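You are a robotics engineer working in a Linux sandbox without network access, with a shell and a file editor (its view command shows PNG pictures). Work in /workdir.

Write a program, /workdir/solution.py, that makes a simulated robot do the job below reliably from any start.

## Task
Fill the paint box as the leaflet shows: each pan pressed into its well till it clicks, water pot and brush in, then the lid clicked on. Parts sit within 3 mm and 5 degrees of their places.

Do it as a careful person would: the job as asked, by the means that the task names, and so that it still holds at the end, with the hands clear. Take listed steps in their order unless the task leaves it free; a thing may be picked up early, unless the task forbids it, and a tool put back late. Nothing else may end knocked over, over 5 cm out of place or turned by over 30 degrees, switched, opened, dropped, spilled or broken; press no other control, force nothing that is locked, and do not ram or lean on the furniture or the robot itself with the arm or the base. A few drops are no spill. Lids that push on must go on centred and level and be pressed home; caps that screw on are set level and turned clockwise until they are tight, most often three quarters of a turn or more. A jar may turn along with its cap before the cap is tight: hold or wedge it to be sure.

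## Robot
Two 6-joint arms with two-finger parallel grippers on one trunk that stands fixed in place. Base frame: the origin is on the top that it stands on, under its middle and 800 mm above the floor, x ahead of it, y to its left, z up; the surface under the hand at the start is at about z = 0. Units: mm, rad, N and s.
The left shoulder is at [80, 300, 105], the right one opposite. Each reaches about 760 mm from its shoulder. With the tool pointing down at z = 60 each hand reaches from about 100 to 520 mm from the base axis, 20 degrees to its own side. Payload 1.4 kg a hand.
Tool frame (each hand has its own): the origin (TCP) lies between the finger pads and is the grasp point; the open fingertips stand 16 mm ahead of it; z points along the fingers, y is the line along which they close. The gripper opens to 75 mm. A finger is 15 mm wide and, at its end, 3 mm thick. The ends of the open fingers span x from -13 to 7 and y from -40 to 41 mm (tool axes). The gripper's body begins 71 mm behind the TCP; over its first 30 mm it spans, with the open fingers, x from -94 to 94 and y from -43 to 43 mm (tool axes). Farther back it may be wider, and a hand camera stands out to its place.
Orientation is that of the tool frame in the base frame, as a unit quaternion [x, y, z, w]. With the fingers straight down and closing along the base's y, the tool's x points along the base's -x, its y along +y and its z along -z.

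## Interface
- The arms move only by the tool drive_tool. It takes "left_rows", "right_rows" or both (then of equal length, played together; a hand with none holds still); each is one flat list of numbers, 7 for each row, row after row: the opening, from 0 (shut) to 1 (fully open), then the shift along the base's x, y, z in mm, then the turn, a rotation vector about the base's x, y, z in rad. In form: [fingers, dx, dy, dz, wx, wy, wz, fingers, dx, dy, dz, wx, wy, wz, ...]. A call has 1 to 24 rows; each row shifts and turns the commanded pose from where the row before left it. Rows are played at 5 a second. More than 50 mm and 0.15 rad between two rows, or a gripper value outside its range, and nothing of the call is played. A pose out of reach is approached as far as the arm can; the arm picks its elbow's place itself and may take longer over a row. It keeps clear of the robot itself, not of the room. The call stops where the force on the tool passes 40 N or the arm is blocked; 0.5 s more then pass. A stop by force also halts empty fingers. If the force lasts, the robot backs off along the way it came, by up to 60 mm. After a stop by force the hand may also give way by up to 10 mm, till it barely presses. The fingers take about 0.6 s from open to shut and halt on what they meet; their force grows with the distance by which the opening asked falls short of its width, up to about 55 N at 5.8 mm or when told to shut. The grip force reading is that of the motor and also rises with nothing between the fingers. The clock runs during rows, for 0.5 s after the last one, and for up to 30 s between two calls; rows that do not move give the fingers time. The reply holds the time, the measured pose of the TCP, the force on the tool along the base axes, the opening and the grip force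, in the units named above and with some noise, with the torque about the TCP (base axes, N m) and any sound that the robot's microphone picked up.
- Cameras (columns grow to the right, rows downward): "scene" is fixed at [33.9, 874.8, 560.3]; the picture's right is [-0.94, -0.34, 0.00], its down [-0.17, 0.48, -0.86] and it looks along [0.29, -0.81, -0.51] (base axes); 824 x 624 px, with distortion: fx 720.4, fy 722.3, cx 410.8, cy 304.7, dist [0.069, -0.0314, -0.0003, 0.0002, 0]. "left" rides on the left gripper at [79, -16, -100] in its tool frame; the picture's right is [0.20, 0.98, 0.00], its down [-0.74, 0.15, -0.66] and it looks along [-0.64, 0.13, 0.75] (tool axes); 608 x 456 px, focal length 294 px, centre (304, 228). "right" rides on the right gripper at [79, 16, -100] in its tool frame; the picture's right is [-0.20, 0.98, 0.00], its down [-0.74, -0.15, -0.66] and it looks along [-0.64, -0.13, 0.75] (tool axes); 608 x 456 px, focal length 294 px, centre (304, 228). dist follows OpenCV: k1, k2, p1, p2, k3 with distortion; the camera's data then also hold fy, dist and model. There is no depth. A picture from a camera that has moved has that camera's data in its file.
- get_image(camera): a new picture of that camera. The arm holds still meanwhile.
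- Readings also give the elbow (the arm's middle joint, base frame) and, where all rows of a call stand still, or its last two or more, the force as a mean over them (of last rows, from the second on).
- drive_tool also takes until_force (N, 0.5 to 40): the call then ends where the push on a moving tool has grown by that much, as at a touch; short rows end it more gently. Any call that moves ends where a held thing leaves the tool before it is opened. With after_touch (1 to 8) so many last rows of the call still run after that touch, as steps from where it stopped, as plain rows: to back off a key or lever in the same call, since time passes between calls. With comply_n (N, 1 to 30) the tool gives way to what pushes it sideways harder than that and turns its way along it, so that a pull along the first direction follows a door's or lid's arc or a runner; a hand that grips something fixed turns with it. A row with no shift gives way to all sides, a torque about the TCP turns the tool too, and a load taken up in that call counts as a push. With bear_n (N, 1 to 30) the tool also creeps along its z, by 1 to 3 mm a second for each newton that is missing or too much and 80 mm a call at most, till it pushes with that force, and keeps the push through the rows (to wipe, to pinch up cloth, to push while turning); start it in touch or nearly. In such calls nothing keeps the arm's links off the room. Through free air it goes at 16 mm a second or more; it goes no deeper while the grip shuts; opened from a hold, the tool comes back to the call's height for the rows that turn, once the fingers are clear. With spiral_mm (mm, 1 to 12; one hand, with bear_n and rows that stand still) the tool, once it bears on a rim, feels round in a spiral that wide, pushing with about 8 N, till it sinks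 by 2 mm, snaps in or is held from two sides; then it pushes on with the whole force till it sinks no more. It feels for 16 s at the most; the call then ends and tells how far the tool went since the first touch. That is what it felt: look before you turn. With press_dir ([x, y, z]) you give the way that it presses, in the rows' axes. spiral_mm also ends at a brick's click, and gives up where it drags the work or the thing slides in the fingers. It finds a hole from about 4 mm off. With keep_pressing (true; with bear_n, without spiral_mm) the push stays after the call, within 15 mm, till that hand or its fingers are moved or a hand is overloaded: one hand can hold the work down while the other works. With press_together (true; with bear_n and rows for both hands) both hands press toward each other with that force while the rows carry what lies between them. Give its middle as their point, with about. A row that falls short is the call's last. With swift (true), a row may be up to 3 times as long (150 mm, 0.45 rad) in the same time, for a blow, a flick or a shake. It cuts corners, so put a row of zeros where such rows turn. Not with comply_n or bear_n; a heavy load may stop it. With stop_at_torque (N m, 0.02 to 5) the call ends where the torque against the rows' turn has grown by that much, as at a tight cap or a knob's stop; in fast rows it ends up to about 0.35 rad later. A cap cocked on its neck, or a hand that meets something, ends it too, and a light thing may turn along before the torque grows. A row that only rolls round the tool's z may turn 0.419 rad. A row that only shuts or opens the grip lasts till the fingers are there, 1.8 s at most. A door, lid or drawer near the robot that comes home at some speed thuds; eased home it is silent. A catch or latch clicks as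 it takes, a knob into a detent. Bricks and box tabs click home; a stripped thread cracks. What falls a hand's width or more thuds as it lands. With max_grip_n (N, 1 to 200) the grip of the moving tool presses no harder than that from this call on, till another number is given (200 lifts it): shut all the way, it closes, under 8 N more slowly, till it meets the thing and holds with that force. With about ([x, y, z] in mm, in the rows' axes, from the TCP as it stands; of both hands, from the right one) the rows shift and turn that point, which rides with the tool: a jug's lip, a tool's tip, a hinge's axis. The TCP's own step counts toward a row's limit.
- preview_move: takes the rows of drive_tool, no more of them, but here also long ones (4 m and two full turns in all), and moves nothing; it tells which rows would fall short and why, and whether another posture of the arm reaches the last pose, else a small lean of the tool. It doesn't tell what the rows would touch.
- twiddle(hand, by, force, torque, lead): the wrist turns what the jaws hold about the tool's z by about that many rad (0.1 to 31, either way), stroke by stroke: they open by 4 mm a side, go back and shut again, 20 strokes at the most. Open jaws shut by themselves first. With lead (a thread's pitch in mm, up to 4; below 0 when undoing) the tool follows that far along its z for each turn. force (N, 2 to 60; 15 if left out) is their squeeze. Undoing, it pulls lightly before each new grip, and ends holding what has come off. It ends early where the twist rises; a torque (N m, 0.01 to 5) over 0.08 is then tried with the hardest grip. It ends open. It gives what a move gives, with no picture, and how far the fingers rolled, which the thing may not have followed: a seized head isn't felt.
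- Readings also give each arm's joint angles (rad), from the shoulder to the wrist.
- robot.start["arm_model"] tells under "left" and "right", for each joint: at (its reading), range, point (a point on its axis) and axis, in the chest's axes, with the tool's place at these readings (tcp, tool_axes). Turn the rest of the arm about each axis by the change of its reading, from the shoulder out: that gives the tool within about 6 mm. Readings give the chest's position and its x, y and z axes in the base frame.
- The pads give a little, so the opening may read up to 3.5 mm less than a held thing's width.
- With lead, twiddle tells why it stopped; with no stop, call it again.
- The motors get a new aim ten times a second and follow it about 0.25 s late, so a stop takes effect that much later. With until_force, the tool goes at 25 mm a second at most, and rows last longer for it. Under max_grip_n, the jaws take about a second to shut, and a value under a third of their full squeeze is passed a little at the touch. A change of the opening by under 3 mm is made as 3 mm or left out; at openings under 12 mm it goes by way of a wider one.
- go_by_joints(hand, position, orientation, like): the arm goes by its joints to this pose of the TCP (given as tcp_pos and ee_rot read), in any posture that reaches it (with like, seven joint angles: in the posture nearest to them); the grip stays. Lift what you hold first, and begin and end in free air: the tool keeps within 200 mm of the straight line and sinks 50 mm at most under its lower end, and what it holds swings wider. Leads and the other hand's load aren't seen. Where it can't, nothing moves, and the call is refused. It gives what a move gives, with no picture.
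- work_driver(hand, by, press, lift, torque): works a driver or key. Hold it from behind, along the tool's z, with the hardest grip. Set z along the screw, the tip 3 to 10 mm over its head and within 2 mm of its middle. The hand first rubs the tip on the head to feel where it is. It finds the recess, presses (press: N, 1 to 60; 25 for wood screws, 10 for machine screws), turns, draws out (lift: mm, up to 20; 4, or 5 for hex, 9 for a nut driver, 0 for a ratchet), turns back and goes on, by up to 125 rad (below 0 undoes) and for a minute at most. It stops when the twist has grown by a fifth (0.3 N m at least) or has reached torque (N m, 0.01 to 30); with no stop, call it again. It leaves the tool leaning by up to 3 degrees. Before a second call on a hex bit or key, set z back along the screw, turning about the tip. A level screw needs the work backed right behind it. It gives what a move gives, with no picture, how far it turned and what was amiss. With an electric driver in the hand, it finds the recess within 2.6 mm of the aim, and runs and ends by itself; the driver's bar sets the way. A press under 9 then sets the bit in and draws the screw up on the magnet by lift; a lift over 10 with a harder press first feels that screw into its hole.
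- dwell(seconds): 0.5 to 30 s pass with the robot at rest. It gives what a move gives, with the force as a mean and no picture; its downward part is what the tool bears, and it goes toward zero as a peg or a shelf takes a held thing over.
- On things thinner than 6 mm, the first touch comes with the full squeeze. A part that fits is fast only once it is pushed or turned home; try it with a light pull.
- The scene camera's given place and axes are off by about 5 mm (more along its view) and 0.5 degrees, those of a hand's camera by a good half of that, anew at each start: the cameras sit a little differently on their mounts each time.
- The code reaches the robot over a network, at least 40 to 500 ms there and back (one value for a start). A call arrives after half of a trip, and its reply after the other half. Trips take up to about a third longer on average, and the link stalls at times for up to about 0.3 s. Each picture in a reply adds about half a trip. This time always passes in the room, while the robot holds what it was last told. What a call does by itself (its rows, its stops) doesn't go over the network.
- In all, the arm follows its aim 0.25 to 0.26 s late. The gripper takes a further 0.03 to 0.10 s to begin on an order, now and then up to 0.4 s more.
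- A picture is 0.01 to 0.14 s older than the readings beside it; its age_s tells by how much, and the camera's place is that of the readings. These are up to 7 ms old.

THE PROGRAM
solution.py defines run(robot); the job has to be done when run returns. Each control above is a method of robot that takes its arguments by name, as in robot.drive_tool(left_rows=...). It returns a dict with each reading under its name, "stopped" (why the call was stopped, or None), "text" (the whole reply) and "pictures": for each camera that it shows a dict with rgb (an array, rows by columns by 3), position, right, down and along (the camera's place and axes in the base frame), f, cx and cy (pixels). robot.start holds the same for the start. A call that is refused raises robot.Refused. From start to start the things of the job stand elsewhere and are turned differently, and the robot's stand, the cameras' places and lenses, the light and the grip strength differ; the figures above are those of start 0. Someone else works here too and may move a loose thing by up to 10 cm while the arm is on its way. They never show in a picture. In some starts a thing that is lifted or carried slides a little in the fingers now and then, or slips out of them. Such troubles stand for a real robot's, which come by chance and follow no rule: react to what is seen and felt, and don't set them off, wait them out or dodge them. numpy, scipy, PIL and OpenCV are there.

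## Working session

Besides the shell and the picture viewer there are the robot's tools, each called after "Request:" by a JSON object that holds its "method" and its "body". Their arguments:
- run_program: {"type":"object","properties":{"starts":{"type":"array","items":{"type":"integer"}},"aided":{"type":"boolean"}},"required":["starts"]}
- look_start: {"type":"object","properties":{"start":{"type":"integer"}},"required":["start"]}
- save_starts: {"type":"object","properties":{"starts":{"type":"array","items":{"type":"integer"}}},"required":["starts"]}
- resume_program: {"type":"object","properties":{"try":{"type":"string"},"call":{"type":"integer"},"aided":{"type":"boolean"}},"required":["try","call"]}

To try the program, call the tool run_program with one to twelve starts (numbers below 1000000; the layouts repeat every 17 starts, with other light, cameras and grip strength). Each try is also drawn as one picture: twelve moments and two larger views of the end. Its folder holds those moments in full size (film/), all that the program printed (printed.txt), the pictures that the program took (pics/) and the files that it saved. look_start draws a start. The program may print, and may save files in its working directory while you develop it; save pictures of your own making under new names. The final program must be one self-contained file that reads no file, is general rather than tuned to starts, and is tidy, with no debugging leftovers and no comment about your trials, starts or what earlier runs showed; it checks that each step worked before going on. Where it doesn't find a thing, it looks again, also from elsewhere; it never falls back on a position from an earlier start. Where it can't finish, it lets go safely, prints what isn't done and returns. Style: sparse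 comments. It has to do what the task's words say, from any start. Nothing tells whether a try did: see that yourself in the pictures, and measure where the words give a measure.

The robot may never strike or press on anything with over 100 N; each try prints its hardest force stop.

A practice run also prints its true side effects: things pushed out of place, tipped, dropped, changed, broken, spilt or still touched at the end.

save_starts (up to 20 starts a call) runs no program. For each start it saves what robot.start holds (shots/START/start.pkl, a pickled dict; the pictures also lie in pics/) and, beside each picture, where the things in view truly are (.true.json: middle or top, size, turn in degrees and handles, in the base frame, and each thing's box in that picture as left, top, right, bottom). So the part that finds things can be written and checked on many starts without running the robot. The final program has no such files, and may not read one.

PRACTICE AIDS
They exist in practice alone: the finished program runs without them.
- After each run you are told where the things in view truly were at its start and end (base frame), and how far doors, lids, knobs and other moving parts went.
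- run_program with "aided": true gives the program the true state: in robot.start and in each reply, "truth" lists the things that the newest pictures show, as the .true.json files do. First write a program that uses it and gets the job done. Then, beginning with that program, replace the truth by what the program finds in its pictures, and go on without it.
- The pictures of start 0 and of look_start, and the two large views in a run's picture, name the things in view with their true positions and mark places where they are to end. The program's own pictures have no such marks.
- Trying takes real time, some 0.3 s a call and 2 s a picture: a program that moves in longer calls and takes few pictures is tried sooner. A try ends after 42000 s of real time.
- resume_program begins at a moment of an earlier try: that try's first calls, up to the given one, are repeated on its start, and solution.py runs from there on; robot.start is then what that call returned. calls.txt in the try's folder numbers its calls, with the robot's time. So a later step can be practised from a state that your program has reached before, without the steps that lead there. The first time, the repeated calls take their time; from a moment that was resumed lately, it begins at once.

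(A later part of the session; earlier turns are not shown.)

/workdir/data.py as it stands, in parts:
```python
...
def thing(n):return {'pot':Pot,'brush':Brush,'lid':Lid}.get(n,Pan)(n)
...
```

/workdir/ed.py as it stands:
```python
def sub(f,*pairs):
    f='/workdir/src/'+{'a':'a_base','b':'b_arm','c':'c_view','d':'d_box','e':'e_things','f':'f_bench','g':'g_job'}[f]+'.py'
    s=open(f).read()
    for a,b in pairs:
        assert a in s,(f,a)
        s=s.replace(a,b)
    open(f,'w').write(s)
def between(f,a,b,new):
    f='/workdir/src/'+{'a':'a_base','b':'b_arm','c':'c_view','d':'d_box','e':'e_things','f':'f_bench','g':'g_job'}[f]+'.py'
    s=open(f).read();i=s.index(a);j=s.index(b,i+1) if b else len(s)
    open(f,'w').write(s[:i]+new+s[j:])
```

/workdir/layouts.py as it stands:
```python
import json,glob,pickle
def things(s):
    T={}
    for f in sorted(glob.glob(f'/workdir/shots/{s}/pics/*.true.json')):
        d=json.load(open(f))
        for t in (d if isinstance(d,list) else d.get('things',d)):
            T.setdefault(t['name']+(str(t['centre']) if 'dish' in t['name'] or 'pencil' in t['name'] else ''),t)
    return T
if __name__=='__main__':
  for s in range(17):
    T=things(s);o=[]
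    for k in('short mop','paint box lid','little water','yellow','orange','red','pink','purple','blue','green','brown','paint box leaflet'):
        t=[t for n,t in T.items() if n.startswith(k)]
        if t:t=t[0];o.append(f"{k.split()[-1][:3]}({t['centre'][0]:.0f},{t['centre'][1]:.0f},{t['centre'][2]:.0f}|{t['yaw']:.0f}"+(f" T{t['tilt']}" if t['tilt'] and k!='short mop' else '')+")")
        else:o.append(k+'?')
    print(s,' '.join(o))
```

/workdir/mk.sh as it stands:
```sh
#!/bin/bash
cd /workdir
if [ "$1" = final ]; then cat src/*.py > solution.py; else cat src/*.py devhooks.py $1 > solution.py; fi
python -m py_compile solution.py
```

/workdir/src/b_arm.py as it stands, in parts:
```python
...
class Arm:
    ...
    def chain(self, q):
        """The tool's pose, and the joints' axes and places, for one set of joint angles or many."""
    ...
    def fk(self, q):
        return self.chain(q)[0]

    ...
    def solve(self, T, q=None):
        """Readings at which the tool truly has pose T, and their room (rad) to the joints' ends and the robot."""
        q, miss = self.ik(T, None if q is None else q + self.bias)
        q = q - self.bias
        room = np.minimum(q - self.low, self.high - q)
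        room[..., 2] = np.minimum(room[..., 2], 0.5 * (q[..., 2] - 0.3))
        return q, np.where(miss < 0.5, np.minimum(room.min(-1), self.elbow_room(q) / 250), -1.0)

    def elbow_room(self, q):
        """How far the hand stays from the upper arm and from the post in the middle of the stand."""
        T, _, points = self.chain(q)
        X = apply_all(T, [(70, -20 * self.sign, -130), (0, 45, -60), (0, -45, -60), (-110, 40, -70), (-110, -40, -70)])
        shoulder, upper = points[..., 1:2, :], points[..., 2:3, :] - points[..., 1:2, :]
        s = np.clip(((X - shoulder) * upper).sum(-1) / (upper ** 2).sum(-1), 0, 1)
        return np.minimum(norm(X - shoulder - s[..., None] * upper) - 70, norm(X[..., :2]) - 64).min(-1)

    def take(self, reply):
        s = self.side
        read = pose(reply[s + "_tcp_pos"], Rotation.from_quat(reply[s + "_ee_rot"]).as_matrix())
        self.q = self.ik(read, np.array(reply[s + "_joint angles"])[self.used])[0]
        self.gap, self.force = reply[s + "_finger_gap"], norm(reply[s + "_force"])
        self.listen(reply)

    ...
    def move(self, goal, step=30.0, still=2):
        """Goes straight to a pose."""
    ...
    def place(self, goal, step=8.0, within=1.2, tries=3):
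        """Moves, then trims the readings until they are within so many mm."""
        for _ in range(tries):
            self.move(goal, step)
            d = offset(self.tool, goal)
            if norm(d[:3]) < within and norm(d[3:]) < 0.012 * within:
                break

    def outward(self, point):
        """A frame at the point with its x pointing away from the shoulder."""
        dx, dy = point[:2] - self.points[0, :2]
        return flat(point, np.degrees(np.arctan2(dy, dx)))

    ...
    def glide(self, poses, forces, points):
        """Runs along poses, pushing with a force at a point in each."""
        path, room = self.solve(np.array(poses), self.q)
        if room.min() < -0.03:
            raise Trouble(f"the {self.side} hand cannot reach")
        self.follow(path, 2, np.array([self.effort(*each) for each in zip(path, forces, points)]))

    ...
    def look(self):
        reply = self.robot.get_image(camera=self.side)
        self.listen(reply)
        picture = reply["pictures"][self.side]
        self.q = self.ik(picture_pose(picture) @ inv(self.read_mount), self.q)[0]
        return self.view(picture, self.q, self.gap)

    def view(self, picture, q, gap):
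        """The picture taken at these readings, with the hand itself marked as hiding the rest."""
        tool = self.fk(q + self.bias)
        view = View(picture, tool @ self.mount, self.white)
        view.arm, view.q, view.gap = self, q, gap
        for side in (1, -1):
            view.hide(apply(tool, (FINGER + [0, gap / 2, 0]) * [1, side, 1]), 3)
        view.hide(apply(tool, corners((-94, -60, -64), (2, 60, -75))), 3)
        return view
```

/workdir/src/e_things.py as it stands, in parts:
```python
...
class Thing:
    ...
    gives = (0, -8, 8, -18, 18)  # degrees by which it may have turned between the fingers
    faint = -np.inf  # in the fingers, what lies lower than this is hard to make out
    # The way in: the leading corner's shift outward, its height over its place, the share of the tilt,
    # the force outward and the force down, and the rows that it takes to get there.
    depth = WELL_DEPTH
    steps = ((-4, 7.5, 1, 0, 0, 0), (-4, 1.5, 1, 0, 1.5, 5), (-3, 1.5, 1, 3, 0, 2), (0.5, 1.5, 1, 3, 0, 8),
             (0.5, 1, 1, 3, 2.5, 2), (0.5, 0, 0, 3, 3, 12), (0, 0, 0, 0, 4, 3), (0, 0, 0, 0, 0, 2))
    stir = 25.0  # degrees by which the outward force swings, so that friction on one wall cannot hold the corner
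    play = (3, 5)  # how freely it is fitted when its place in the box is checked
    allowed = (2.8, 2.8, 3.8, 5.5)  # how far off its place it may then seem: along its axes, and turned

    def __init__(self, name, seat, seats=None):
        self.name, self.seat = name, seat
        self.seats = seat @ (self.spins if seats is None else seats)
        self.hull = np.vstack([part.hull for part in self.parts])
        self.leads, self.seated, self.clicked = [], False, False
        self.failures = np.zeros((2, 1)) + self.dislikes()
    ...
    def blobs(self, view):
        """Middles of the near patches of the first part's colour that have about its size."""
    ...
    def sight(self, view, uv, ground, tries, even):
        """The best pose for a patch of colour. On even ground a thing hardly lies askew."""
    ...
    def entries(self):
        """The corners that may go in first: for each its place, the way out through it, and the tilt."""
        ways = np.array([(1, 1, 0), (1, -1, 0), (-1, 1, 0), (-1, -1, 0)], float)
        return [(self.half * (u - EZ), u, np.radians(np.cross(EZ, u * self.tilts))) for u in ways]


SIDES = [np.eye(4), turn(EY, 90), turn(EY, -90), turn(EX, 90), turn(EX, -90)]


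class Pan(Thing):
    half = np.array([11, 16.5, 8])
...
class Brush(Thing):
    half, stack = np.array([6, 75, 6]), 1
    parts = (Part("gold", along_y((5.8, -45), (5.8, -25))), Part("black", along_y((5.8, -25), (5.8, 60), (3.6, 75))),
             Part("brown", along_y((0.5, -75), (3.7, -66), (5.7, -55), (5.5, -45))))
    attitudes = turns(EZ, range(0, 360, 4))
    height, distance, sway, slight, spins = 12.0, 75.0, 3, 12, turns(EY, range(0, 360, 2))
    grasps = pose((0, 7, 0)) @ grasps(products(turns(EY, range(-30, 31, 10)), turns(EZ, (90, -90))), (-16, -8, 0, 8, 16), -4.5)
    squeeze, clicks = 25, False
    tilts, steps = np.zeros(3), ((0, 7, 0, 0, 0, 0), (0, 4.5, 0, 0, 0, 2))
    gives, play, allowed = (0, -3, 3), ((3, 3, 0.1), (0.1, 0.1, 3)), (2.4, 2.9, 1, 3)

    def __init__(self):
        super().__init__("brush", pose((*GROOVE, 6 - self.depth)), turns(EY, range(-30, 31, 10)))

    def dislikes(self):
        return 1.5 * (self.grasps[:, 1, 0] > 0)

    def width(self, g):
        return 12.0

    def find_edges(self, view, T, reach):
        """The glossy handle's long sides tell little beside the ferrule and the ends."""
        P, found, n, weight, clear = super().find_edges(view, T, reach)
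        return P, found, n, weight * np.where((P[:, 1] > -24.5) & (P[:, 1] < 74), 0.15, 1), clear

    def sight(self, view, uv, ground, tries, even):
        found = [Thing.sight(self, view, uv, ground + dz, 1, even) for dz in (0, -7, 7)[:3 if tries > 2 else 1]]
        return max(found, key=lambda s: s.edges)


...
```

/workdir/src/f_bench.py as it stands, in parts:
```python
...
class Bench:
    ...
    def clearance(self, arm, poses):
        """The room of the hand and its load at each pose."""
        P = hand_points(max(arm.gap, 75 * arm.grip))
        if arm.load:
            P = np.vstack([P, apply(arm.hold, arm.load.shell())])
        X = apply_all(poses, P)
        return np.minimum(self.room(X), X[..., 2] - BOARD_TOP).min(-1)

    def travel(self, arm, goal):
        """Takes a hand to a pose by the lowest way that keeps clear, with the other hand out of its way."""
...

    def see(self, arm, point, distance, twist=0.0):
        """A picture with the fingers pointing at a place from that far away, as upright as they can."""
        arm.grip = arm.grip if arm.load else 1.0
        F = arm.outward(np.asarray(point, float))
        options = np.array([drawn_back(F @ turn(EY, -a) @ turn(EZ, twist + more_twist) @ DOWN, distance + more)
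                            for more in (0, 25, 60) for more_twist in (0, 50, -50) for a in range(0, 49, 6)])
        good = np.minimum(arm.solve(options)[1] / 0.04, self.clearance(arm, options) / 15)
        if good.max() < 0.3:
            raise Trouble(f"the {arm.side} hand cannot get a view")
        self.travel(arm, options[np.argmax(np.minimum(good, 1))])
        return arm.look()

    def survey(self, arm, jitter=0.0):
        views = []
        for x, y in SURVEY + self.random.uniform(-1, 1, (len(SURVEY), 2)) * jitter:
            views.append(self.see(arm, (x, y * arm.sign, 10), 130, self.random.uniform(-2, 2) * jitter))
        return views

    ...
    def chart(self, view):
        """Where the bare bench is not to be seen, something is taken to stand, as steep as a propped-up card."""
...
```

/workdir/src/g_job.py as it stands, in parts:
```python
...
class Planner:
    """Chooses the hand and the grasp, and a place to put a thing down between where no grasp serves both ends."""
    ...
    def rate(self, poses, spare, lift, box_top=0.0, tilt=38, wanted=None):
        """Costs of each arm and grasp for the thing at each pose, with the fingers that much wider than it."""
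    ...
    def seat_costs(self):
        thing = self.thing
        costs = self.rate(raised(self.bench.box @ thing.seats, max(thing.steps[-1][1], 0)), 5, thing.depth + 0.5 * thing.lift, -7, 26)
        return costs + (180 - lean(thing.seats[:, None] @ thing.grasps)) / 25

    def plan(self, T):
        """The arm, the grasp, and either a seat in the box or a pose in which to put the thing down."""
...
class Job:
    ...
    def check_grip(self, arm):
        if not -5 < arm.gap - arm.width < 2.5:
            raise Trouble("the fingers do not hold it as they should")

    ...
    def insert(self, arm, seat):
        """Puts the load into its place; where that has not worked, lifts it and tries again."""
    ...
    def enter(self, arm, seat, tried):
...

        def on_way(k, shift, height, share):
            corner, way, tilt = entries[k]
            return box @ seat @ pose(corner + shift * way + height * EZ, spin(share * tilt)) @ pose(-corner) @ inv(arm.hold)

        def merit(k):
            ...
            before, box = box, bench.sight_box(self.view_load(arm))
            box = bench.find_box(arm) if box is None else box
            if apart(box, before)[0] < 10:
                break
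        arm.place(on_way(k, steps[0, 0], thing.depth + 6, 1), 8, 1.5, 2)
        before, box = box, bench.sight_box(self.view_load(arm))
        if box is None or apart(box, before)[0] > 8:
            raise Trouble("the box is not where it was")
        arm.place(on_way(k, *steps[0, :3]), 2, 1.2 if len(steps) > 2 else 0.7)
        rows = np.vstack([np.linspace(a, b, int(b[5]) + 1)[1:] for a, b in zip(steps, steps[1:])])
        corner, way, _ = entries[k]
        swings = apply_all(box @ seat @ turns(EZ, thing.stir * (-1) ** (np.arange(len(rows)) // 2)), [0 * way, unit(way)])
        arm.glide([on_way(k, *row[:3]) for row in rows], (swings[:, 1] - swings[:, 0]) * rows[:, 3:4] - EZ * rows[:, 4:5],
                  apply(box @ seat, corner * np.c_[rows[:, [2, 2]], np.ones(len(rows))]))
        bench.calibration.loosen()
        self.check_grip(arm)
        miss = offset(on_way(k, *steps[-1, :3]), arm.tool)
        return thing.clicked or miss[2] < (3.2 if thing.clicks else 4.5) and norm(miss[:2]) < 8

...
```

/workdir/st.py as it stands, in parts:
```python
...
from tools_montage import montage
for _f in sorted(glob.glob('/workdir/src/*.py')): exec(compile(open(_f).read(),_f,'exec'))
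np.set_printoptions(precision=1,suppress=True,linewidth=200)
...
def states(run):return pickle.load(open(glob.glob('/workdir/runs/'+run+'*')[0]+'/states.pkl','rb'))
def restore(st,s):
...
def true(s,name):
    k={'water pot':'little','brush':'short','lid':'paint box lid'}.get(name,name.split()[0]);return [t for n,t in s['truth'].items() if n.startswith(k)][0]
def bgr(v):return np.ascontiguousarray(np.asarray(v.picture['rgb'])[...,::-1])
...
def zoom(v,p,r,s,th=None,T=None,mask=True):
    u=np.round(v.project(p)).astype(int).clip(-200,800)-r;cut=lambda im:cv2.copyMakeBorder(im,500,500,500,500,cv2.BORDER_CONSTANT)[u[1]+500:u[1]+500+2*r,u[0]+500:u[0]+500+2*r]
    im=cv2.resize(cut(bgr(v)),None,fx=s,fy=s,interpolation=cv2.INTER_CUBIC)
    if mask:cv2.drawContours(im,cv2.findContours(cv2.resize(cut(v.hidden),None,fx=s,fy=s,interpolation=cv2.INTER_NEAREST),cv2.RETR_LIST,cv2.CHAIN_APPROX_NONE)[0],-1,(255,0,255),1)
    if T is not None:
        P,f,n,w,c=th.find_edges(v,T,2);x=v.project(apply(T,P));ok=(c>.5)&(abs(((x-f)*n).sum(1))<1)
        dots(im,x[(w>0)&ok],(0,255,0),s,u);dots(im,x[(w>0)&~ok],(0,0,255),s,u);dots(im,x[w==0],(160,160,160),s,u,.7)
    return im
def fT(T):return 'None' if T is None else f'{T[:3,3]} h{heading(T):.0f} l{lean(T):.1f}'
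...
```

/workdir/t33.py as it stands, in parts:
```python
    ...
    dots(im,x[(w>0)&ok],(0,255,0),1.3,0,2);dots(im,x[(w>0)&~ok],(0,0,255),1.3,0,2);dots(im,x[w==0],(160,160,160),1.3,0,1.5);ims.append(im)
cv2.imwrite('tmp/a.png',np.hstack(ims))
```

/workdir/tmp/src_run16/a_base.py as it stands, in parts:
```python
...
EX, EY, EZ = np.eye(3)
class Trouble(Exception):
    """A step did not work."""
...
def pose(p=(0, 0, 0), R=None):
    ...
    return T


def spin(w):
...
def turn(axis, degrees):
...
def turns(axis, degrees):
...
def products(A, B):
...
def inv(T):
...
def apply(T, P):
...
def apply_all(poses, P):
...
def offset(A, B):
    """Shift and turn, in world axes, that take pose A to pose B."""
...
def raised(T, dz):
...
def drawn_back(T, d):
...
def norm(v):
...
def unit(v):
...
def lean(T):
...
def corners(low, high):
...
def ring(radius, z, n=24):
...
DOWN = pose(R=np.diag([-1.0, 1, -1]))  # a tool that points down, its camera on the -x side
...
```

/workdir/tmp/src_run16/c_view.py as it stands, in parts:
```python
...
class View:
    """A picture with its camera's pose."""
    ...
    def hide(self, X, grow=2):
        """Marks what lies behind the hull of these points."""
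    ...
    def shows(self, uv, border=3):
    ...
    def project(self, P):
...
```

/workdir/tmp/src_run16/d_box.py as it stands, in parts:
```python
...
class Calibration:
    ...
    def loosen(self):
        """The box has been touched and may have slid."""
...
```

```bash
cd /workdir; cat > /tmp/e1.py <<'EOF'
import sys; sys.path.insert(0,'/workdir')
from ed import *
sub('e',('''        return [(self.half * (u - EZ), u, np.radians(np.cross(EZ, u * self.tilts))) for u in ways]
''','''        return [(self.half * (u - EZ), u, np.radians(np.cross(EZ, u * self.tilts))) for u in ways]

    def entering(self, k, shift, height, share):
        """The move, in the box's frame, from its place to a step on the k-th way in."""
        corner, way, tilt = self.entries()[k]
        return self.seat @ pose(corner + shift * way + height * EZ, spin(share * tilt)) @ pose(-corner) @ inv(self.seat)
'''),
('''    grasps = pose((0, 7, 0)) @ grasps(products(turns(EY, range(-30, 31, 10)), turns(EZ, (90, -90))), (-16, -8, 0, 8, 16), -4.5)
    squeeze, clicks = 25, False
    tilts, steps = np.zeros(3), ((0, 7, 0, 0, 0, 0), (0, 4.5, 0, 0, 0, 2))
''','''    frames = pose((0, 7, 0)) @ products(turns(EY, range(-30, 31, 10)), turns(EZ, (90, -90)))
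    grasps = np.vstack([grasps(frames, range(-18, 19, 6), -4.5), grasps(frames, [0], 2)])  # the last ones for the groove
    squeeze, clicks, stir, leeway = 25, False, 0.0, 1.8
    steps = ((-4, 6, 1, 0, 0, 0), (-4, -1.5, 1, 0, 0.8, 5), (-3, -1.5, 1, 2.5, 0, 2), (2, -1.5, 1, 2.5, 0, 9), (2, -1.5, 1, 0, 0, 2))
'''),
('''        return 1.5 * (self.grasps[:, 1, 0] > 0)
''','''        return 1.5 * (self.grasps[:, 1, 0] > 0) + 4 * (np.arange(len(self.grasps)) >= len(self.grasps) - len(self.frames))

    def entries(self):
        return [(np.array([0, 75, -3.6]), EY, np.radians(-11 * EX))]
'''),
('''    play = (3, 5) ''','''    leeway = 0.0  # from the walls back to the middle of its place
    play = (3, 5) '''))
sub('g',('''        costs = self.rate(raised(self.bench.box @ thing.seats, max(thing.steps[-1][1], 0)), 5, thing.depth + 0.5 * thing.lift, -7, 26)
        return costs + (180 - lean(thing.seats[:, None] @ thing.grasps)) / 25
''','''        poses = self.bench.box @ thing.entering(0, *thing.steps[-1][:3]) @ thing.seats
        return self.rate(poses, 5, thing.depth + 0.5 * thing.lift, -7, 26) + (180 - lean(poses[:, None] @ thing.grasps)) / 25
'''),
('''        def on_way(k, shift, height, share):
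            corner, way, tilt = entries[k]
            return box @ seat @ pose(corner + shift * way + height * EZ, spin(share * tilt)) @ pose(-corner) @ inv(arm.hold)
''','''        def on_way(k, *step):
            return box @ thing.entering(k, *step) @ seat @ inv(arm.hold)
'''),
('''        arm.place(on_way(k, *steps[0, :3]), 2, 1.2 if len(steps) > 2 else 0.7)
''','''        arm.place(on_way(k, *steps[0, :3]), 2)
'''),
('''        swings = apply_all(box @ seat @ turns(EZ, thing.stir * (-1) ** (np.arange(len(rows)) // 2)), [0 * way, unit(way)])
        arm.glide([on_way(k, *row[:3]) for row in rows], (swings[:, 1] - swings[:, 0]) * rows[:, 3:4] - EZ * rows[:, 4:5],
                  apply(box @ seat, corner * np.c_[rows[:, [2, 2]], np.ones(len(rows))]))
        bench.calibration.loosen()
        self.check_grip(arm)
        miss = offset(on_way(k, *steps[-1, :3]), arm.tool)
''','''        way = (box @ thing.seat)[:3, :3] @ unit(way)
        swings = turns(EZ, thing.stir * (-1) ** (np.arange(len(rows)) // 2))[:, :3, :3] @ way
        arm.glide([on_way(k, *row[:3]) for row in rows], swings * rows[:, 3:4] - EZ * rows[:, 4:5],
                  apply(box @ thing.seat, corner * np.c_[rows[:, [2, 2]], np.ones(len(rows))]))
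        bench.calibration.loosen()
        self.check_grip(arm)
        miss = offset(on_way(k, *steps[-1, :3]), arm.tool)
        if thing.leeway:
            arm.move(pose(-thing.leeway * way) @ arm.tool, 1)
'''))
EOF
python /tmp/e1.py; ./mk.sh
cat > t36.py <<'EOF'
from st import *
st,S=states('014_start9')
print([(n,s['who'],s['side']) for n,s in S.items() if 90<n<135])
ims=[]
for n,s in S.items():
    if n>140:break
    j,b,a,v=restore(st,s) if s['box'] is not None else (None,)*4
    if v is None:continue
    t=true(s,'orange pan');p=np.array([134,253,11.])
    uv=v.project(p)
    if v.shows(uv,5) and norm(p-v.eye)<330:
        im=zoom(v,p,45,3);cv2.putText(im,f'{n} {norm(p-v.eye):.0f}',(3,14),0,.5,(255,255,255));ims.append(im)
print(len(ims))
ims+= [np.zeros_like(ims[0])]*(-len(ims)%5)
cv2.imwrite('tmp/a.png',np.vstack([np.hstack(ims[i:i+5]) for i in range(0,min(len(ims),15),5)]))
EOF
python t36.py; sed -n '/orange/p' runs/014_start9/trace.txt | head -5; awk '/FINISH yellow/{f=1} f' runs/014_start9/trace.txt | head -40 | cut -c1-260
```

```text
[(91, ['find'], 'left'), (93, ['survey', 'find'], 'left'), (95, ['survey', 'find'], 'left'), (97, ['survey', 'find'], 'left'), (99, ['survey', 'find'], 'left'), (101, ['survey', 'find'], 'left'), (103, ['survey', 'find'], 'left'), (106, ['survey', 'find'], 'right'), (108, ['survey', 'find'], 'right'), (110, ['survey', 'find'], 'right'), (113, ['survey', 'find'], 'right'), (115, ['survey', 'find'], 'right'), (117, ['survey', 'find'], 'right'), (121, ['find'], 'left'), (123, ['find'], 'left'), (125, ['find'], 'left'), (128, ['find'], 'right'), (130, ['find'], 'right'), (133, ['survey', 'find'], 'left')]
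4
[42 86s]   orange pan [ 329.8 -267.2   21. ] h49 l44 [0.35, 0.39, 0.34, 0.34, 0.28] true [134.0, 253.0, 11.0] h-14.0 l90
[162 379s]   !! find the orange pan was not found
[247 604s]   !! find the orange pan was not found
[79 167s] FINISH yellow pan True clicked True cpu 26
[82 175s]   notice [('[ 303.6 -228.3   21.9] h109 l30', 0.3, 28)]
[84 180s]   notice [('[ 298.6 -221.    20.5] h159 l0', 0.32, 19), ('[ 300.7 -225.8   26.3] h110 l31', 0.23, 16)]
[86 187s]   notice [('[ 293.5 -240.    17.1] h16 l27', 0.24, 20)]
[88 193s]   notice []
[91 202s]   notice []
[103 230s] survey left
[117 265s] survey right
[121 278s]   notice []
[123 282s]   notice [('[147.2 250.2  21.3] h-103 l170', 0.27, 12)]
[125 285s]   notice [('[146.4 251.1  24.3] h-102 l169', 0.22, 10)]
[128 294s]   notice [('[ 306.5 -237.    27.2] h94 l28', 0.26, 26)]
[130 298s]   notice [('[ 299.5 -219.8   30.3] h166 l27', 0.31, 25)]
[146 338s] survey left
[162 379s] survey right
[162 379s]   !! find the orange pan was not found
[162 379s]  > recover
[167 394s]   notice []
[169 397s]   notice []
[171 401s]   notice []
[176 414s]   notice [('[ 287.1 -218.6   28.1] h46 l32', 0.3, 23)]
[191 448s] survey left
[205 487s] survey right
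[209 503s]   notice [('[306.4 259.5  11.5] h-89 l167', 0.44, 30), ('[387.4 269.4  18.5] h-94 l168', 0.24, 15)]
[211 508s]   notice []
[213 513s]   notice []
[216 522s]   notice [('[373.3 345.7   3.4] h12 l0', 0.5, 53), ('[368.8 341.1  16.3] h11 l25', 0.36, 35)]
[218 529s]   notice []
[220 535s]   notice [('[566.  -12.6  19.8] h-99 l78', 0.31, 19), ('[563.2 112.5  26.1] h-79 l93', 0.27, 18), ('[561.4 238.8  16.1] h172 l155', 0.39, 24), ('[598.4 158.2  13.5] h-85 l170', 0.31, 12)]
[232 559s] survey left
[245 591s] survey right
[247 604s]   !! find the orange pan was not found
[247 604s]  > recover
[249 606s]  > recover
[252 612s] end cpu 93 pics 92
```

View /workdir/tmp/a.png

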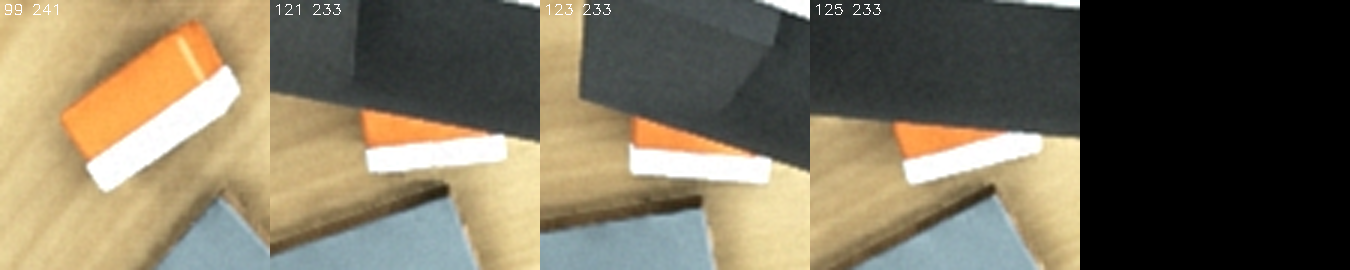

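```bash
cd /workdir; cat > t37.py <<'EOF'
from st import *
st,S=states('014_start9')
ims=[]
for n in (99,121,123,125):
    j,b,a,v=restore(st,S[n]);im=bgr(v).copy();p=np.array([134,253,11.])
    cv2.circle(im,tuple(int(x) for x in v.project(p)),25,(0,255,0),1);ims.append(im)
    print(n,'tool',fT(a.tool),'eye',v.eye,'q',a.q*57.3)
    th=b.named['orange pan'];b.chart(v)
    for tries in(2,8):
      for uv in th.blobs(v):
        s=th.sight(v,uv,9,tries,False);print('  ',tries,uv,fT(s.T),round(s.mark,2),round(s.edges))
cv2.imwrite('tmp/a.png',np.vstack([np.hstack(ims[:2]),np.hstack(ims[2:])]))
print(a.points,a.low*57.3,a.high*57.3)
EOF
python t37.py; python layouts.py 2>/dev/null | head -60 | cut -c1-250
```

```text
99 tool [203.2 276.7 141.7] h129 l179.0 eye [142.6 328.3 239.9] q [ 20.1 -21.3 117.8  81.3  88.4 -31.4]
   2 [214.1  28. ] [131.7 261.3  14.4] h36 l91.9 0.72 42
   2 [476.2 199.8] [374.5 347.7   4.7] h12 l0.0 0.12 17
   8 [214.1  28. ] [132.8 262.4  18.1] h-43 l93.3 0.92 45
   8 [476.2 199.8] [374.5 347.7   4.7] h12 l0.0 0.12 17
121 tool [129.4 264.4 127. ] h152 l177.9 eye [ 57.4 285.  228.9] q [ 30.6 -32.7 127.8  85.2  89.8   1.6]
   2 [287.2 127.3] [144.2 247.3  16.9] h-120 l168.0 0.17 11
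   8 [287.2 127.3] [144.2 247.3  16.9] h-120 l168.0 0.17 11
123 tool [129.7 262.4 128.7] h162 l179.6 eye [ 52.2 271.2 228.2] q [ 27.5 -34.1 127.7  85.   89.6   8.7]
   2 [288.4 121.2] [147.2 250.2  21.3] h-103 l169.6 0.27 12
   8 [288.4 121.2] [147.2 250.2  21.3] h-103 l169.6 0.27 12
125 tool [129.9 262.  127.3] h142 l178.4 eye [ 62.4 295.4 228.8] q [ 34.7 -32.7 127.7  85.   89.6  -4.1]
   2 [287.3 129.2] [144.2 242.3  16.7] h-125 l173.6 0.14 8
   8 [287.3 129.2] [144.2 242.3  16.7] h-125 l173.6 0.14 8
[[ 60.  300.   64.1]
 [ 80.  299.8 105. ]
 [192.7 298.8 343.8]
 [444.3 296.7 361.5]
 [482.8 296.3 287. ]
 [442.9 296.3 252.2]] [-148.  -88.    2.  -88.    2. -118.] [173. 118. 175.  88. 178. 118.]
0 mop(410,50,23|59) lid(348,-177,37|-5) wat(197,218,20|26 T29) yel(345,315,17|-90) ora(193,331,12|-170 T34) red(355,240,17|-50) pin(421,363,13|10 T21) pur(246,293,17|-54) blu(420,315,17|-90) gre(474,266,14|-123 T21) bro(477,329,12|-179 T28) lea(633,2
1 mop(410,-50,23|55) lid(324,-327,37|-166) wat(240,220,23|118) yel(380,155,17|16) ora(207,162,17|-57) red(378,289,8|39) pin(336,154,17|-7) pur(270,159,17|-90) blu(437,255,16|-157 T28) gre(423,349,8|-144) bro(469,156,16|45 T31) lea(620,155,133|-92)
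2 mop(360,0,23|57) lid(276,-283,37|166) wat(238,165,23|74) yel(319,262,17|-32) ora(213,285,17|-25) red(331,198,17|28) pin(417,355,8|91) pur(224,227,17|82) blu(294,373,8|-53) gre(365,287,17|2) bro(422,242,15|84 T27) lea(566,198,133|-88)
3 mop(410,100,23|61) lid(375,-196,37|-103) wat(247,276,23|-124) yel(378,378,17|176) ora(229,395,17|-75) red(453,465,8|107) pin(430,314,17|-165) pur(301,388,17|34) blu(337,492,8|43) gre(371,320,17|-58) bro(341,264,17|-51) paint box leaflet?
4 mop(410,50,23|54) lid(317,-191,37|131) wat(215,228,23|83) yel(344,289,17|-26) ora(294,199,17|159) red(409,388,8|122) pin(342,410,8|-4) pur(210,339,17|42) blu(391,278,17|-157) gre(348,206,17|-42) bro(471,431,8|-130) lea(625,247,133|-88)
5 mop(410,-150,23|58) lid(363,-349,37|-170) wat(290,53,23|-115) yel(468,235,8|-176) ora(262,-12,17|61) red(395,129,17|55) pin(345,3,17|-90) pur(223,96,17|6) blu(402,214,8|-173) gre(353,237,8|-105) bro(473,131,14|91 T27) paint box leaflet?
6 mop(410,50,23|55) lid(301,-229,36|-158 T5) wat(296,206,23|177) yel(456,447,8|-172) ora(284,357,15|-34 T23) red(475,262,14|29 T31) pin(333,454,8|-75) pur(231,235,17|-88) blu(361,365,12|180 T18) gre(345,259,17|-90) bro(417,374,8|-84) lea(610,249,133|
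7 mop(410,-50,23|59) lid(369,-307,37|-28) wat(219,105,23|89) yel(471,265,8|-120) ora(274,112,17|140) red(386,159,17|-114) pin(326,104,17|36) pur(209,207,17|33) blu(374,214,17|1) gre(348,317,8|-29) bro(420,103,17|-90) lea(608,150,133|-89)
8 mop(410,-150,23|56) lid(324,-400,37|171) wat(222,41,23|-40) yel(480,99,8|0) ora(198,123,15|-113 T24) red(333,230,8|84) pin(339,143,17|-21) pur(291,141,17|85) blu(422,198,8|-134) gre(406,131,17|-89) bro(394,80,17|52) paint box leaflet?
9 mop(360,-50,23|56) lid(281,-242,37|174) wat(220,103,23|-90) yel(310,149,17|-103) ora(134,253,11|-14 T90) red(309,307,8|142) pin(273,202,17|47) pur(146,88,14|76 T22) blu(426,145,12|-6 T35) gre(424,201,14|94 T24) bro(376,329,8|9) lea(569,150,133|-94)
10 mop(410,0,23|58) lid(338,-279,37|25) wat(280,186,23|65) yel(358,335,8|-48) ora(309,278,17|9) red(341,213,17|23) pin(478,270,8|176) pur(196,154,14|54 T22) blu(412,267,17|-177) gre(437,396,8|-76) bro(351,139,17|59) lea(624,205,133|-88)
11 mop(410,-50,23|55) lid(305,-310,37|-52) wat(215,163,23|-177) yel(325,270,8|116) ora(282,115,17|129) red(476,322,8|170) pin(480,138,8|-1) pur(270,159,17|-90) blu(449,190,17|65) gre(374,149,17|-45) bro(420,103,17|-90) paint box leaflet?
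12 mop(410,-50,23|62) lid(374,-329,37|-73) wat(233,93,23|-149) yel(362,231,17|-73) ora(197,249,14|79 T27) red(490,231,11|168 T90) pin(345,103,17|-90) pur(261,222,17|141) blu(363,154,17|100) gre(431,145,17|-110) bro(420,103,17|-90) lea(605,140,133|-90
13 mop(360,0,23|54) lid(263,-281,37|65) wat(236,138,23|89) yel(283,312,13|-165 T20) ora(165,293,17|-54) red(342,216,17|-11) pin(293,194,17|-44) pur(181,209,17|135) blu(295,137,17|-6) gre(440,276,11|156 T90) bro(351,279,17|82) lea(555,190,133|-90)
14 mop(410,-50,23|62) lid(382,-325,37|92) wat(291,171,23|-134) yel(324,233,17|30) ora(194,167,12|-3 T31) red(450,259,14|147 T22) pin(489,157,8|180) pur(198,220,14|-95 T26) blu(409,195,17|-80) gre(345,159,17|-90) bro(386,245,17|29) paint box leaflet?
15 mop(410,-50,23|63) lid(371,-327,37|-31) wat(291,188,23|74) yel(365,311,8|22) ora(191,125,8|180) red(371,236,17|-179) pin(407,174,17|180) pur(295,245,17|-107) blu(472,146,14|87 T27) gre(475,266,11|40 T90) bro(420,103,17|-90) lea(617,149,133|-88)
16 mop(410,-50,23|55) lid(303,-349,37|67) wat(460,-149,23|-122) yel(474,320,8|95) ora(233,241,17|-50) red(324,177,17|47) pin(370,304,8|149) pur(218,183,17|-102) blu(373,245,17|-83) gre(360,116,17|-104) bro(432,266,13|148 T18) lea(605,140,133|-90)
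```

View /workdir/tmp/a.png

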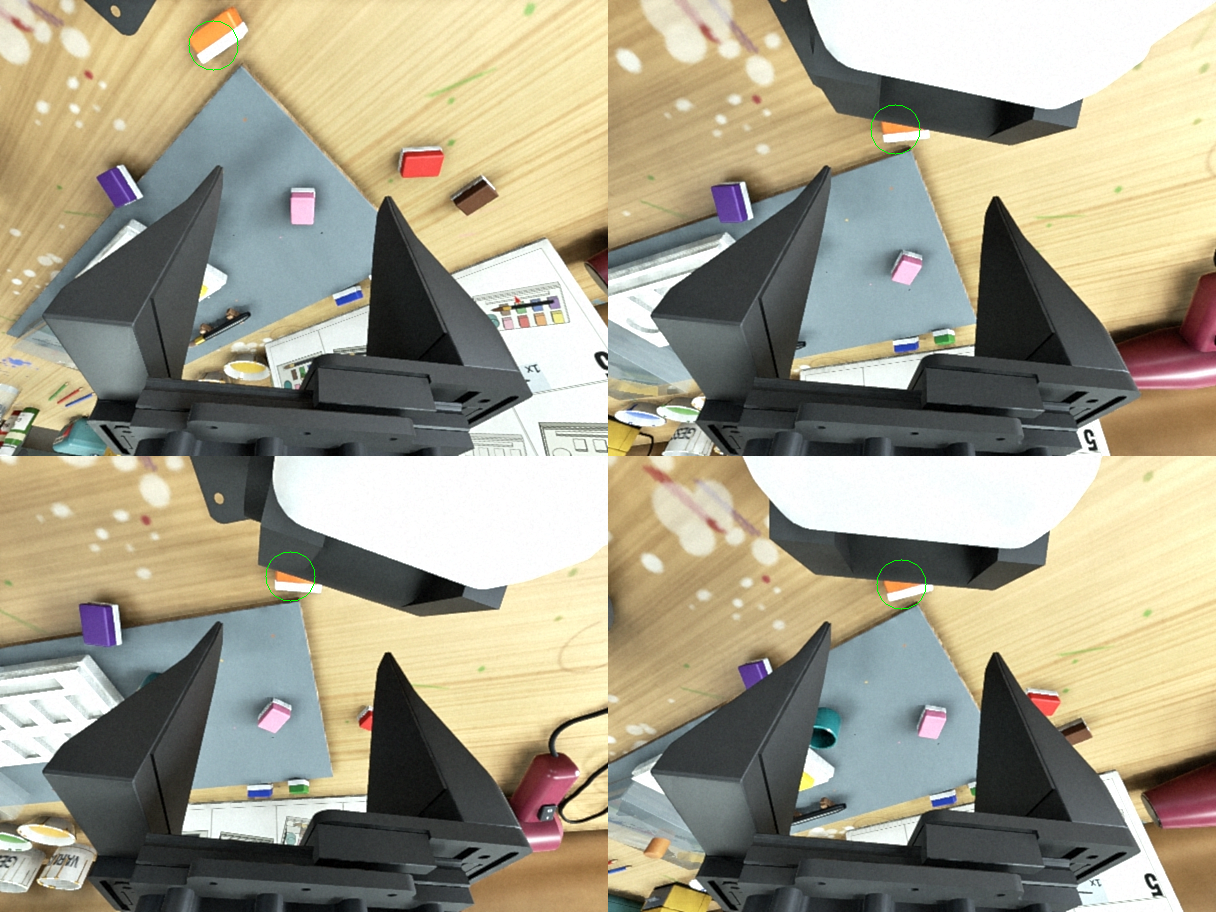

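```bash
cd /workdir; cat > /tmp/e1.py <<'EOF'
import sys; sys.path.insert(0,'/workdir')
from ed import *
between('b','    def elbow_room(self, q):','    def take(self, reply):','''    def elbow_room(self, q):
        """How far the hand stays from the upper arm and from the post in the middle of the stand."""
        X = apply_all(self.fk(q), [(70, -20 * self.sign, -130), (0, 45, -60), (0, -45, -60), (-110, 40, -70), (-110, -40, -70)])
        return np.minimum(self.from_upper_arm(q, X) - 70, norm(X[..., :2]) - 64).min(-1)

    def from_upper_arm(self, q, X):
        points = self.chain(q)[2]
        shoulder, upper = points[..., 1:2, :], points[..., 2:3, :] - points[..., 1:2, :]
        s = np.clip(((X - shoulder) * upper).sum(-1) / (upper ** 2).sum(-1), 0, 1)
        return norm(X - shoulder - s[..., None] * upper)

''')
sub('b',('''        view.hide(apply(tool, corners((-94, -60, -64), (2, 60, -75))), 3)
''','''        view.hide(apply(tool, corners((-94, -60, -64), (2, 60, -75))), 3)
        view.hide(np.vstack([ring(42, z) + self.points[0] * (1, 1, 0) for z in (0, 140)]))
'''))
between('f','    def see(self, arm, point, distance, twist=0.0):','    def survey(self','''    def see(self, arm, point, distance, twist=0.0):
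        """A picture with the fingers pointing at a place from that far away, as upright as they can and past the shoulder."""
        arm.grip = arm.grip if arm.load else 1.0
        F = arm.outward(np.asarray(point, float))
        options = np.array([drawn_back(F @ pose(beyond * EX) @ turn(EY, -a) @ turn(EZ, twist + more_twist) @ DOWN, distance + more)
                            for beyond, more in ((0, 0), (0, 25), (45, 10), (0, 60), (80, 30)) for more_twist in (0, 50, -50, 95, -95)
                            for a in sorted(range(-24, 49, 6), key=abs)])
        q, room = arm.solve(options)
        sight = np.linspace(F[:3, 3], (options @ arm.mount)[:, :3, 3], 8, axis=1)
        good = np.min([room / 0.04, self.clearance(arm, options) / 15, (arm.from_upper_arm(q, sight).min(1) - 45) / 20], 0)
        if good.max() < 0.3:
            raise Trouble(f"the {arm.side} hand cannot get a view")
        self.travel(arm, options[np.argmax(np.minimum(good, 1))])
        return arm.look()

''')
EOF
python /tmp/e1.py; ./mk.sh
cat > t38.py <<'EOF'
from st import *
st,S=states('014_start9')
j,b,a,v=restore(st,S[99]);
for n in (93,95,97,99,101,103):
    s=S[n];b.chart(a.view(s['picture'],s['q'],s['gap']))
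def trav(arm,goal):
    cam=View(v.picture,goal@arm.mount);print('   tool',fT(goal),'eye',cam.eye,'uv',cam.project(p),'d',round(norm(p-cam.eye)),'q',arm.solve(goal)[0]*57.3)
b.travel=trav
for p in np.array([(134,253,11.),(146,88,14),(165,293,17),(197,249,14),(490,231,11),(476,322,8),(337,492,8),(230,80,10),(220,270,10)]):
    print(p)
    for tw in (0,60,-60):
        t=time.time();b.see(a,p,55,tw)
print(time.time()-t)
th=b.named['orange pan'];s=th.sight(v,th.blobs(v)[0],9,8,True);th.leads=[s];print(fT(s.T))
t=time.time();r=Planner(b,th).plan(s.T);print(r[0].side,r[1],r[2],fT(r[3]),fT(s.T@th.grasps[r[1]]),time.time()-t)
ims=[]
for n in (99,121,123,125):
    j,b,a,v=restore(st,S[n]);im=bgr(v).copy();im[v.hidden>0,0]=200;ims.append(cv2.resize(im,None,fx=.7,fy=.7))
cv2.imwrite('tmp/a.png',np.vstack([np.hstack(ims[:2]),np.hstack(ims[2:])]))
EOF
python t38.py
```

```text
[134. 253.  11.]
   tool [152.9 241.   61.2] h-160 l156.0 eye [121.2 180.2 167.4] uv [302.8 153.3] d 173 q [ 25.4  -4.3 130.9  75.5  93.1  43. ]
   tool [152.9 241.   61.2] h-150 l156.0 eye [127.9 169.4 162.3] uv [302.8 153.3] d 173 q [ 23.9  -5.6 131.5  76.1  93.7  51.6]
   tool [152.9 241.   61.2] h85 l156.0 eye [179.  294.2 172.9] uv [302.8 153.3] d 173 q [ 45.7  -5.6 131.5  76.1  84.8 -48.5]
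[146.  88.  14.]
   tool [146.  88.  69.] h112 l180.0 eye [103.3 153.4 168.4] uv [302.8 153.3] d 173 q [ 70.3   0.8 116.3  61.2  89.2   1.6]
   tool [146.  88.  69.] h172 l180.0 eye [ 68.   83.7 168.4] uv [302.8 153.3] d 173 q [ 61.6  -3.3 120.4  61.2  89.2  52.9]
   tool [137.6 108.7  64.2] h50 l156.0 eye [159.3 211.7 134.2] uv [302.8 153.3] d 173 q [ 83.8 -31.6 143.9  42.6  94.7 -46.1]
[165. 293.  17.]
   tool [182.  291.9  69.3] h176 l162.0 eye [138.9 279.7 187.5] uv [302.8 153.3] d 173 q [  6.2  -5.1 128.   73.4  89.2   1.6]
   tool [176.4 292.2  70.8] h-123 l168.0 eye [167.4 218.8 173.3] uv [302.8 153.3] d 173 q [ -6.3 -17.  133.6  73.5  91.8  49.4]
   tool [176.4 292.2  70.8] h116 l168.0 eye [150.9 353.  178.7] uv [302.8 153.3] d 173 q [ 18.6 -17.  133.6  73.5  86.7 -46.3]
[197. 249.  14.]
   tool [197. 249.  69.] h160 l180.0 eye [119.9 261.7 168.4] uv [302.8 153.3] d 173 q [ 22.8 -17.9 132.3  63.9  89.2   1.6]
   tool [197. 249.  69.] h-140 l180.0 eye [147.5 188.6 168.4] uv [302.8 153.3] d 173 q [ 10.  -22.2 135.2  65.4  89.2  48.8]
   tool [197. 249.  69.] h100 l180.0 eye [169.5 322.1 168.4] uv [302.8 153.3] d 173 q [ 35.5 -22.2 135.2  65.4  89.3 -45.7]
[490. 231.  11.]
   tool [467.9 234.5  61.2] h171 l156.0 eye [356.5 237.2 120.8] uv [302.8 153.3] d 173 q [11.5 19.  97.  38.3 89.2  1.6]
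   tool [467.9 234.5  61.2] h-178 l156.0 eye [357.8 223.8 122.4] uv [302.8 153.3] d 173 q [10.3 18.9 97.2 38.2 88.8 10.5]
   tool [462.8 235.4  58.6] h159 l150.0 eye [346.8 252.5 105.6] uv [302.8 153.3] d 173 q [ 12.7  13.2 107.   28.1  89.9  -7.4]
[476. 322.   8.]
   tool [459.  321.1  60.3] h-177 l162.0 eye [356.4 300.7 131.1] uv [302.8 153.3] d 173 q [-0.7 21.3 92.9 46.1 89.2  1.6]
   tool [453.7 320.8  58.2] h-115 l156.0 eye [394.1 243.7 138.7] uv [302.8 153.3] d 173 q [ -6.9  11.9 109.   33.5  86.7  55.8]
   tool [453.7 320.8  58.2] h121 l156.0 eye [363.4 375.  128.2] uv [302.8 153.3] d 173 q [  5.6  11.9 109.   33.5  91.8 -52.7]
[337. 492.   8.]
   tool [337. 492.  63.] h-145 l180.0 eye [282.5 436.  162.4] uv [302.8 153.3] d 173 q [-32.4  24.3  88.5  65.6  89.2   1.6]
   tool [337. 492.  63.] h-85 l180.0 eye [358.2 416.9 162.4] uv [302.8 153.3] d 173 q [-38.4  19.9  94.6  63.8  89.2  55.5]
   tool [337. 492.  63.] h155 l180.0 eye [261.3 511.2 162.4] uv [302.8 153.3] d 173 q [-26.3  19.9  94.6  63.8  89.3 -52.4]
[230.  80.  10.]
   tool [230.  80.  65.] h128 l180.0 eye [171.3 131.5 164.4] uv [302.8 153.3] d 173 q [ 54.7  11.5 105.1  61.7  89.2   1.6]
   tool [230.  80.  65.] h-172 l180.0 eye [156.1  54.9 164.4] uv [302.8 153.3] d 173 q [ 47.4   7.4 110.1  60.9  89.2  54.3]
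   tool [226.5  84.5  64.7] h68 l174.0 eye [235.5 169.1 158.2] uv [302.8 153.3] d 173 q [ 62.5   0.8 117.1  54.5  90.1 -50.6]
[220. 270.  10.]
   tool [220. 270.  65.] h169 l180.0 eye [141.9 269.4 164.4] uv [302.8 153.3] d 173 q [ 13.  -13.7 130.2  61.8  89.2   1.6]
   tool [220. 270.  65.] h-131 l180.0 eye [181.5 202.1 164.4] uv [302.8 153.3] d 173 q [  1.3 -18.1 133.4  63.   89.2  49.9]
   tool [220. 270.  65.] h109 l180.0 eye [180.4 337.3 164.4] uv [302.8 153.3] d 173 q [ 24.6 -18.  133.4  63.   89.3 -46.8]
0.07328319549560547
[132.8 262.4  18.1] h-43 l93.3Traceback (most recent call last):
  File "/workdir/t38.py", line 15, in <module>
    t=time.time();r=Planner(b,th).plan(s.T);print(r[0].side,r[1],r[2],fT(r[3]),fT(s.T@th.grasps[r[1]]),time.time()-t)
                    ~~~~~~~~~~~~~~~~~~^^^^^
  File "/workdir/src/g_job.py", line 59, in plan
    raise Trouble(f"there is no way to take the {thing.name}")
st.Trouble: there is no way to take the orange pan
```

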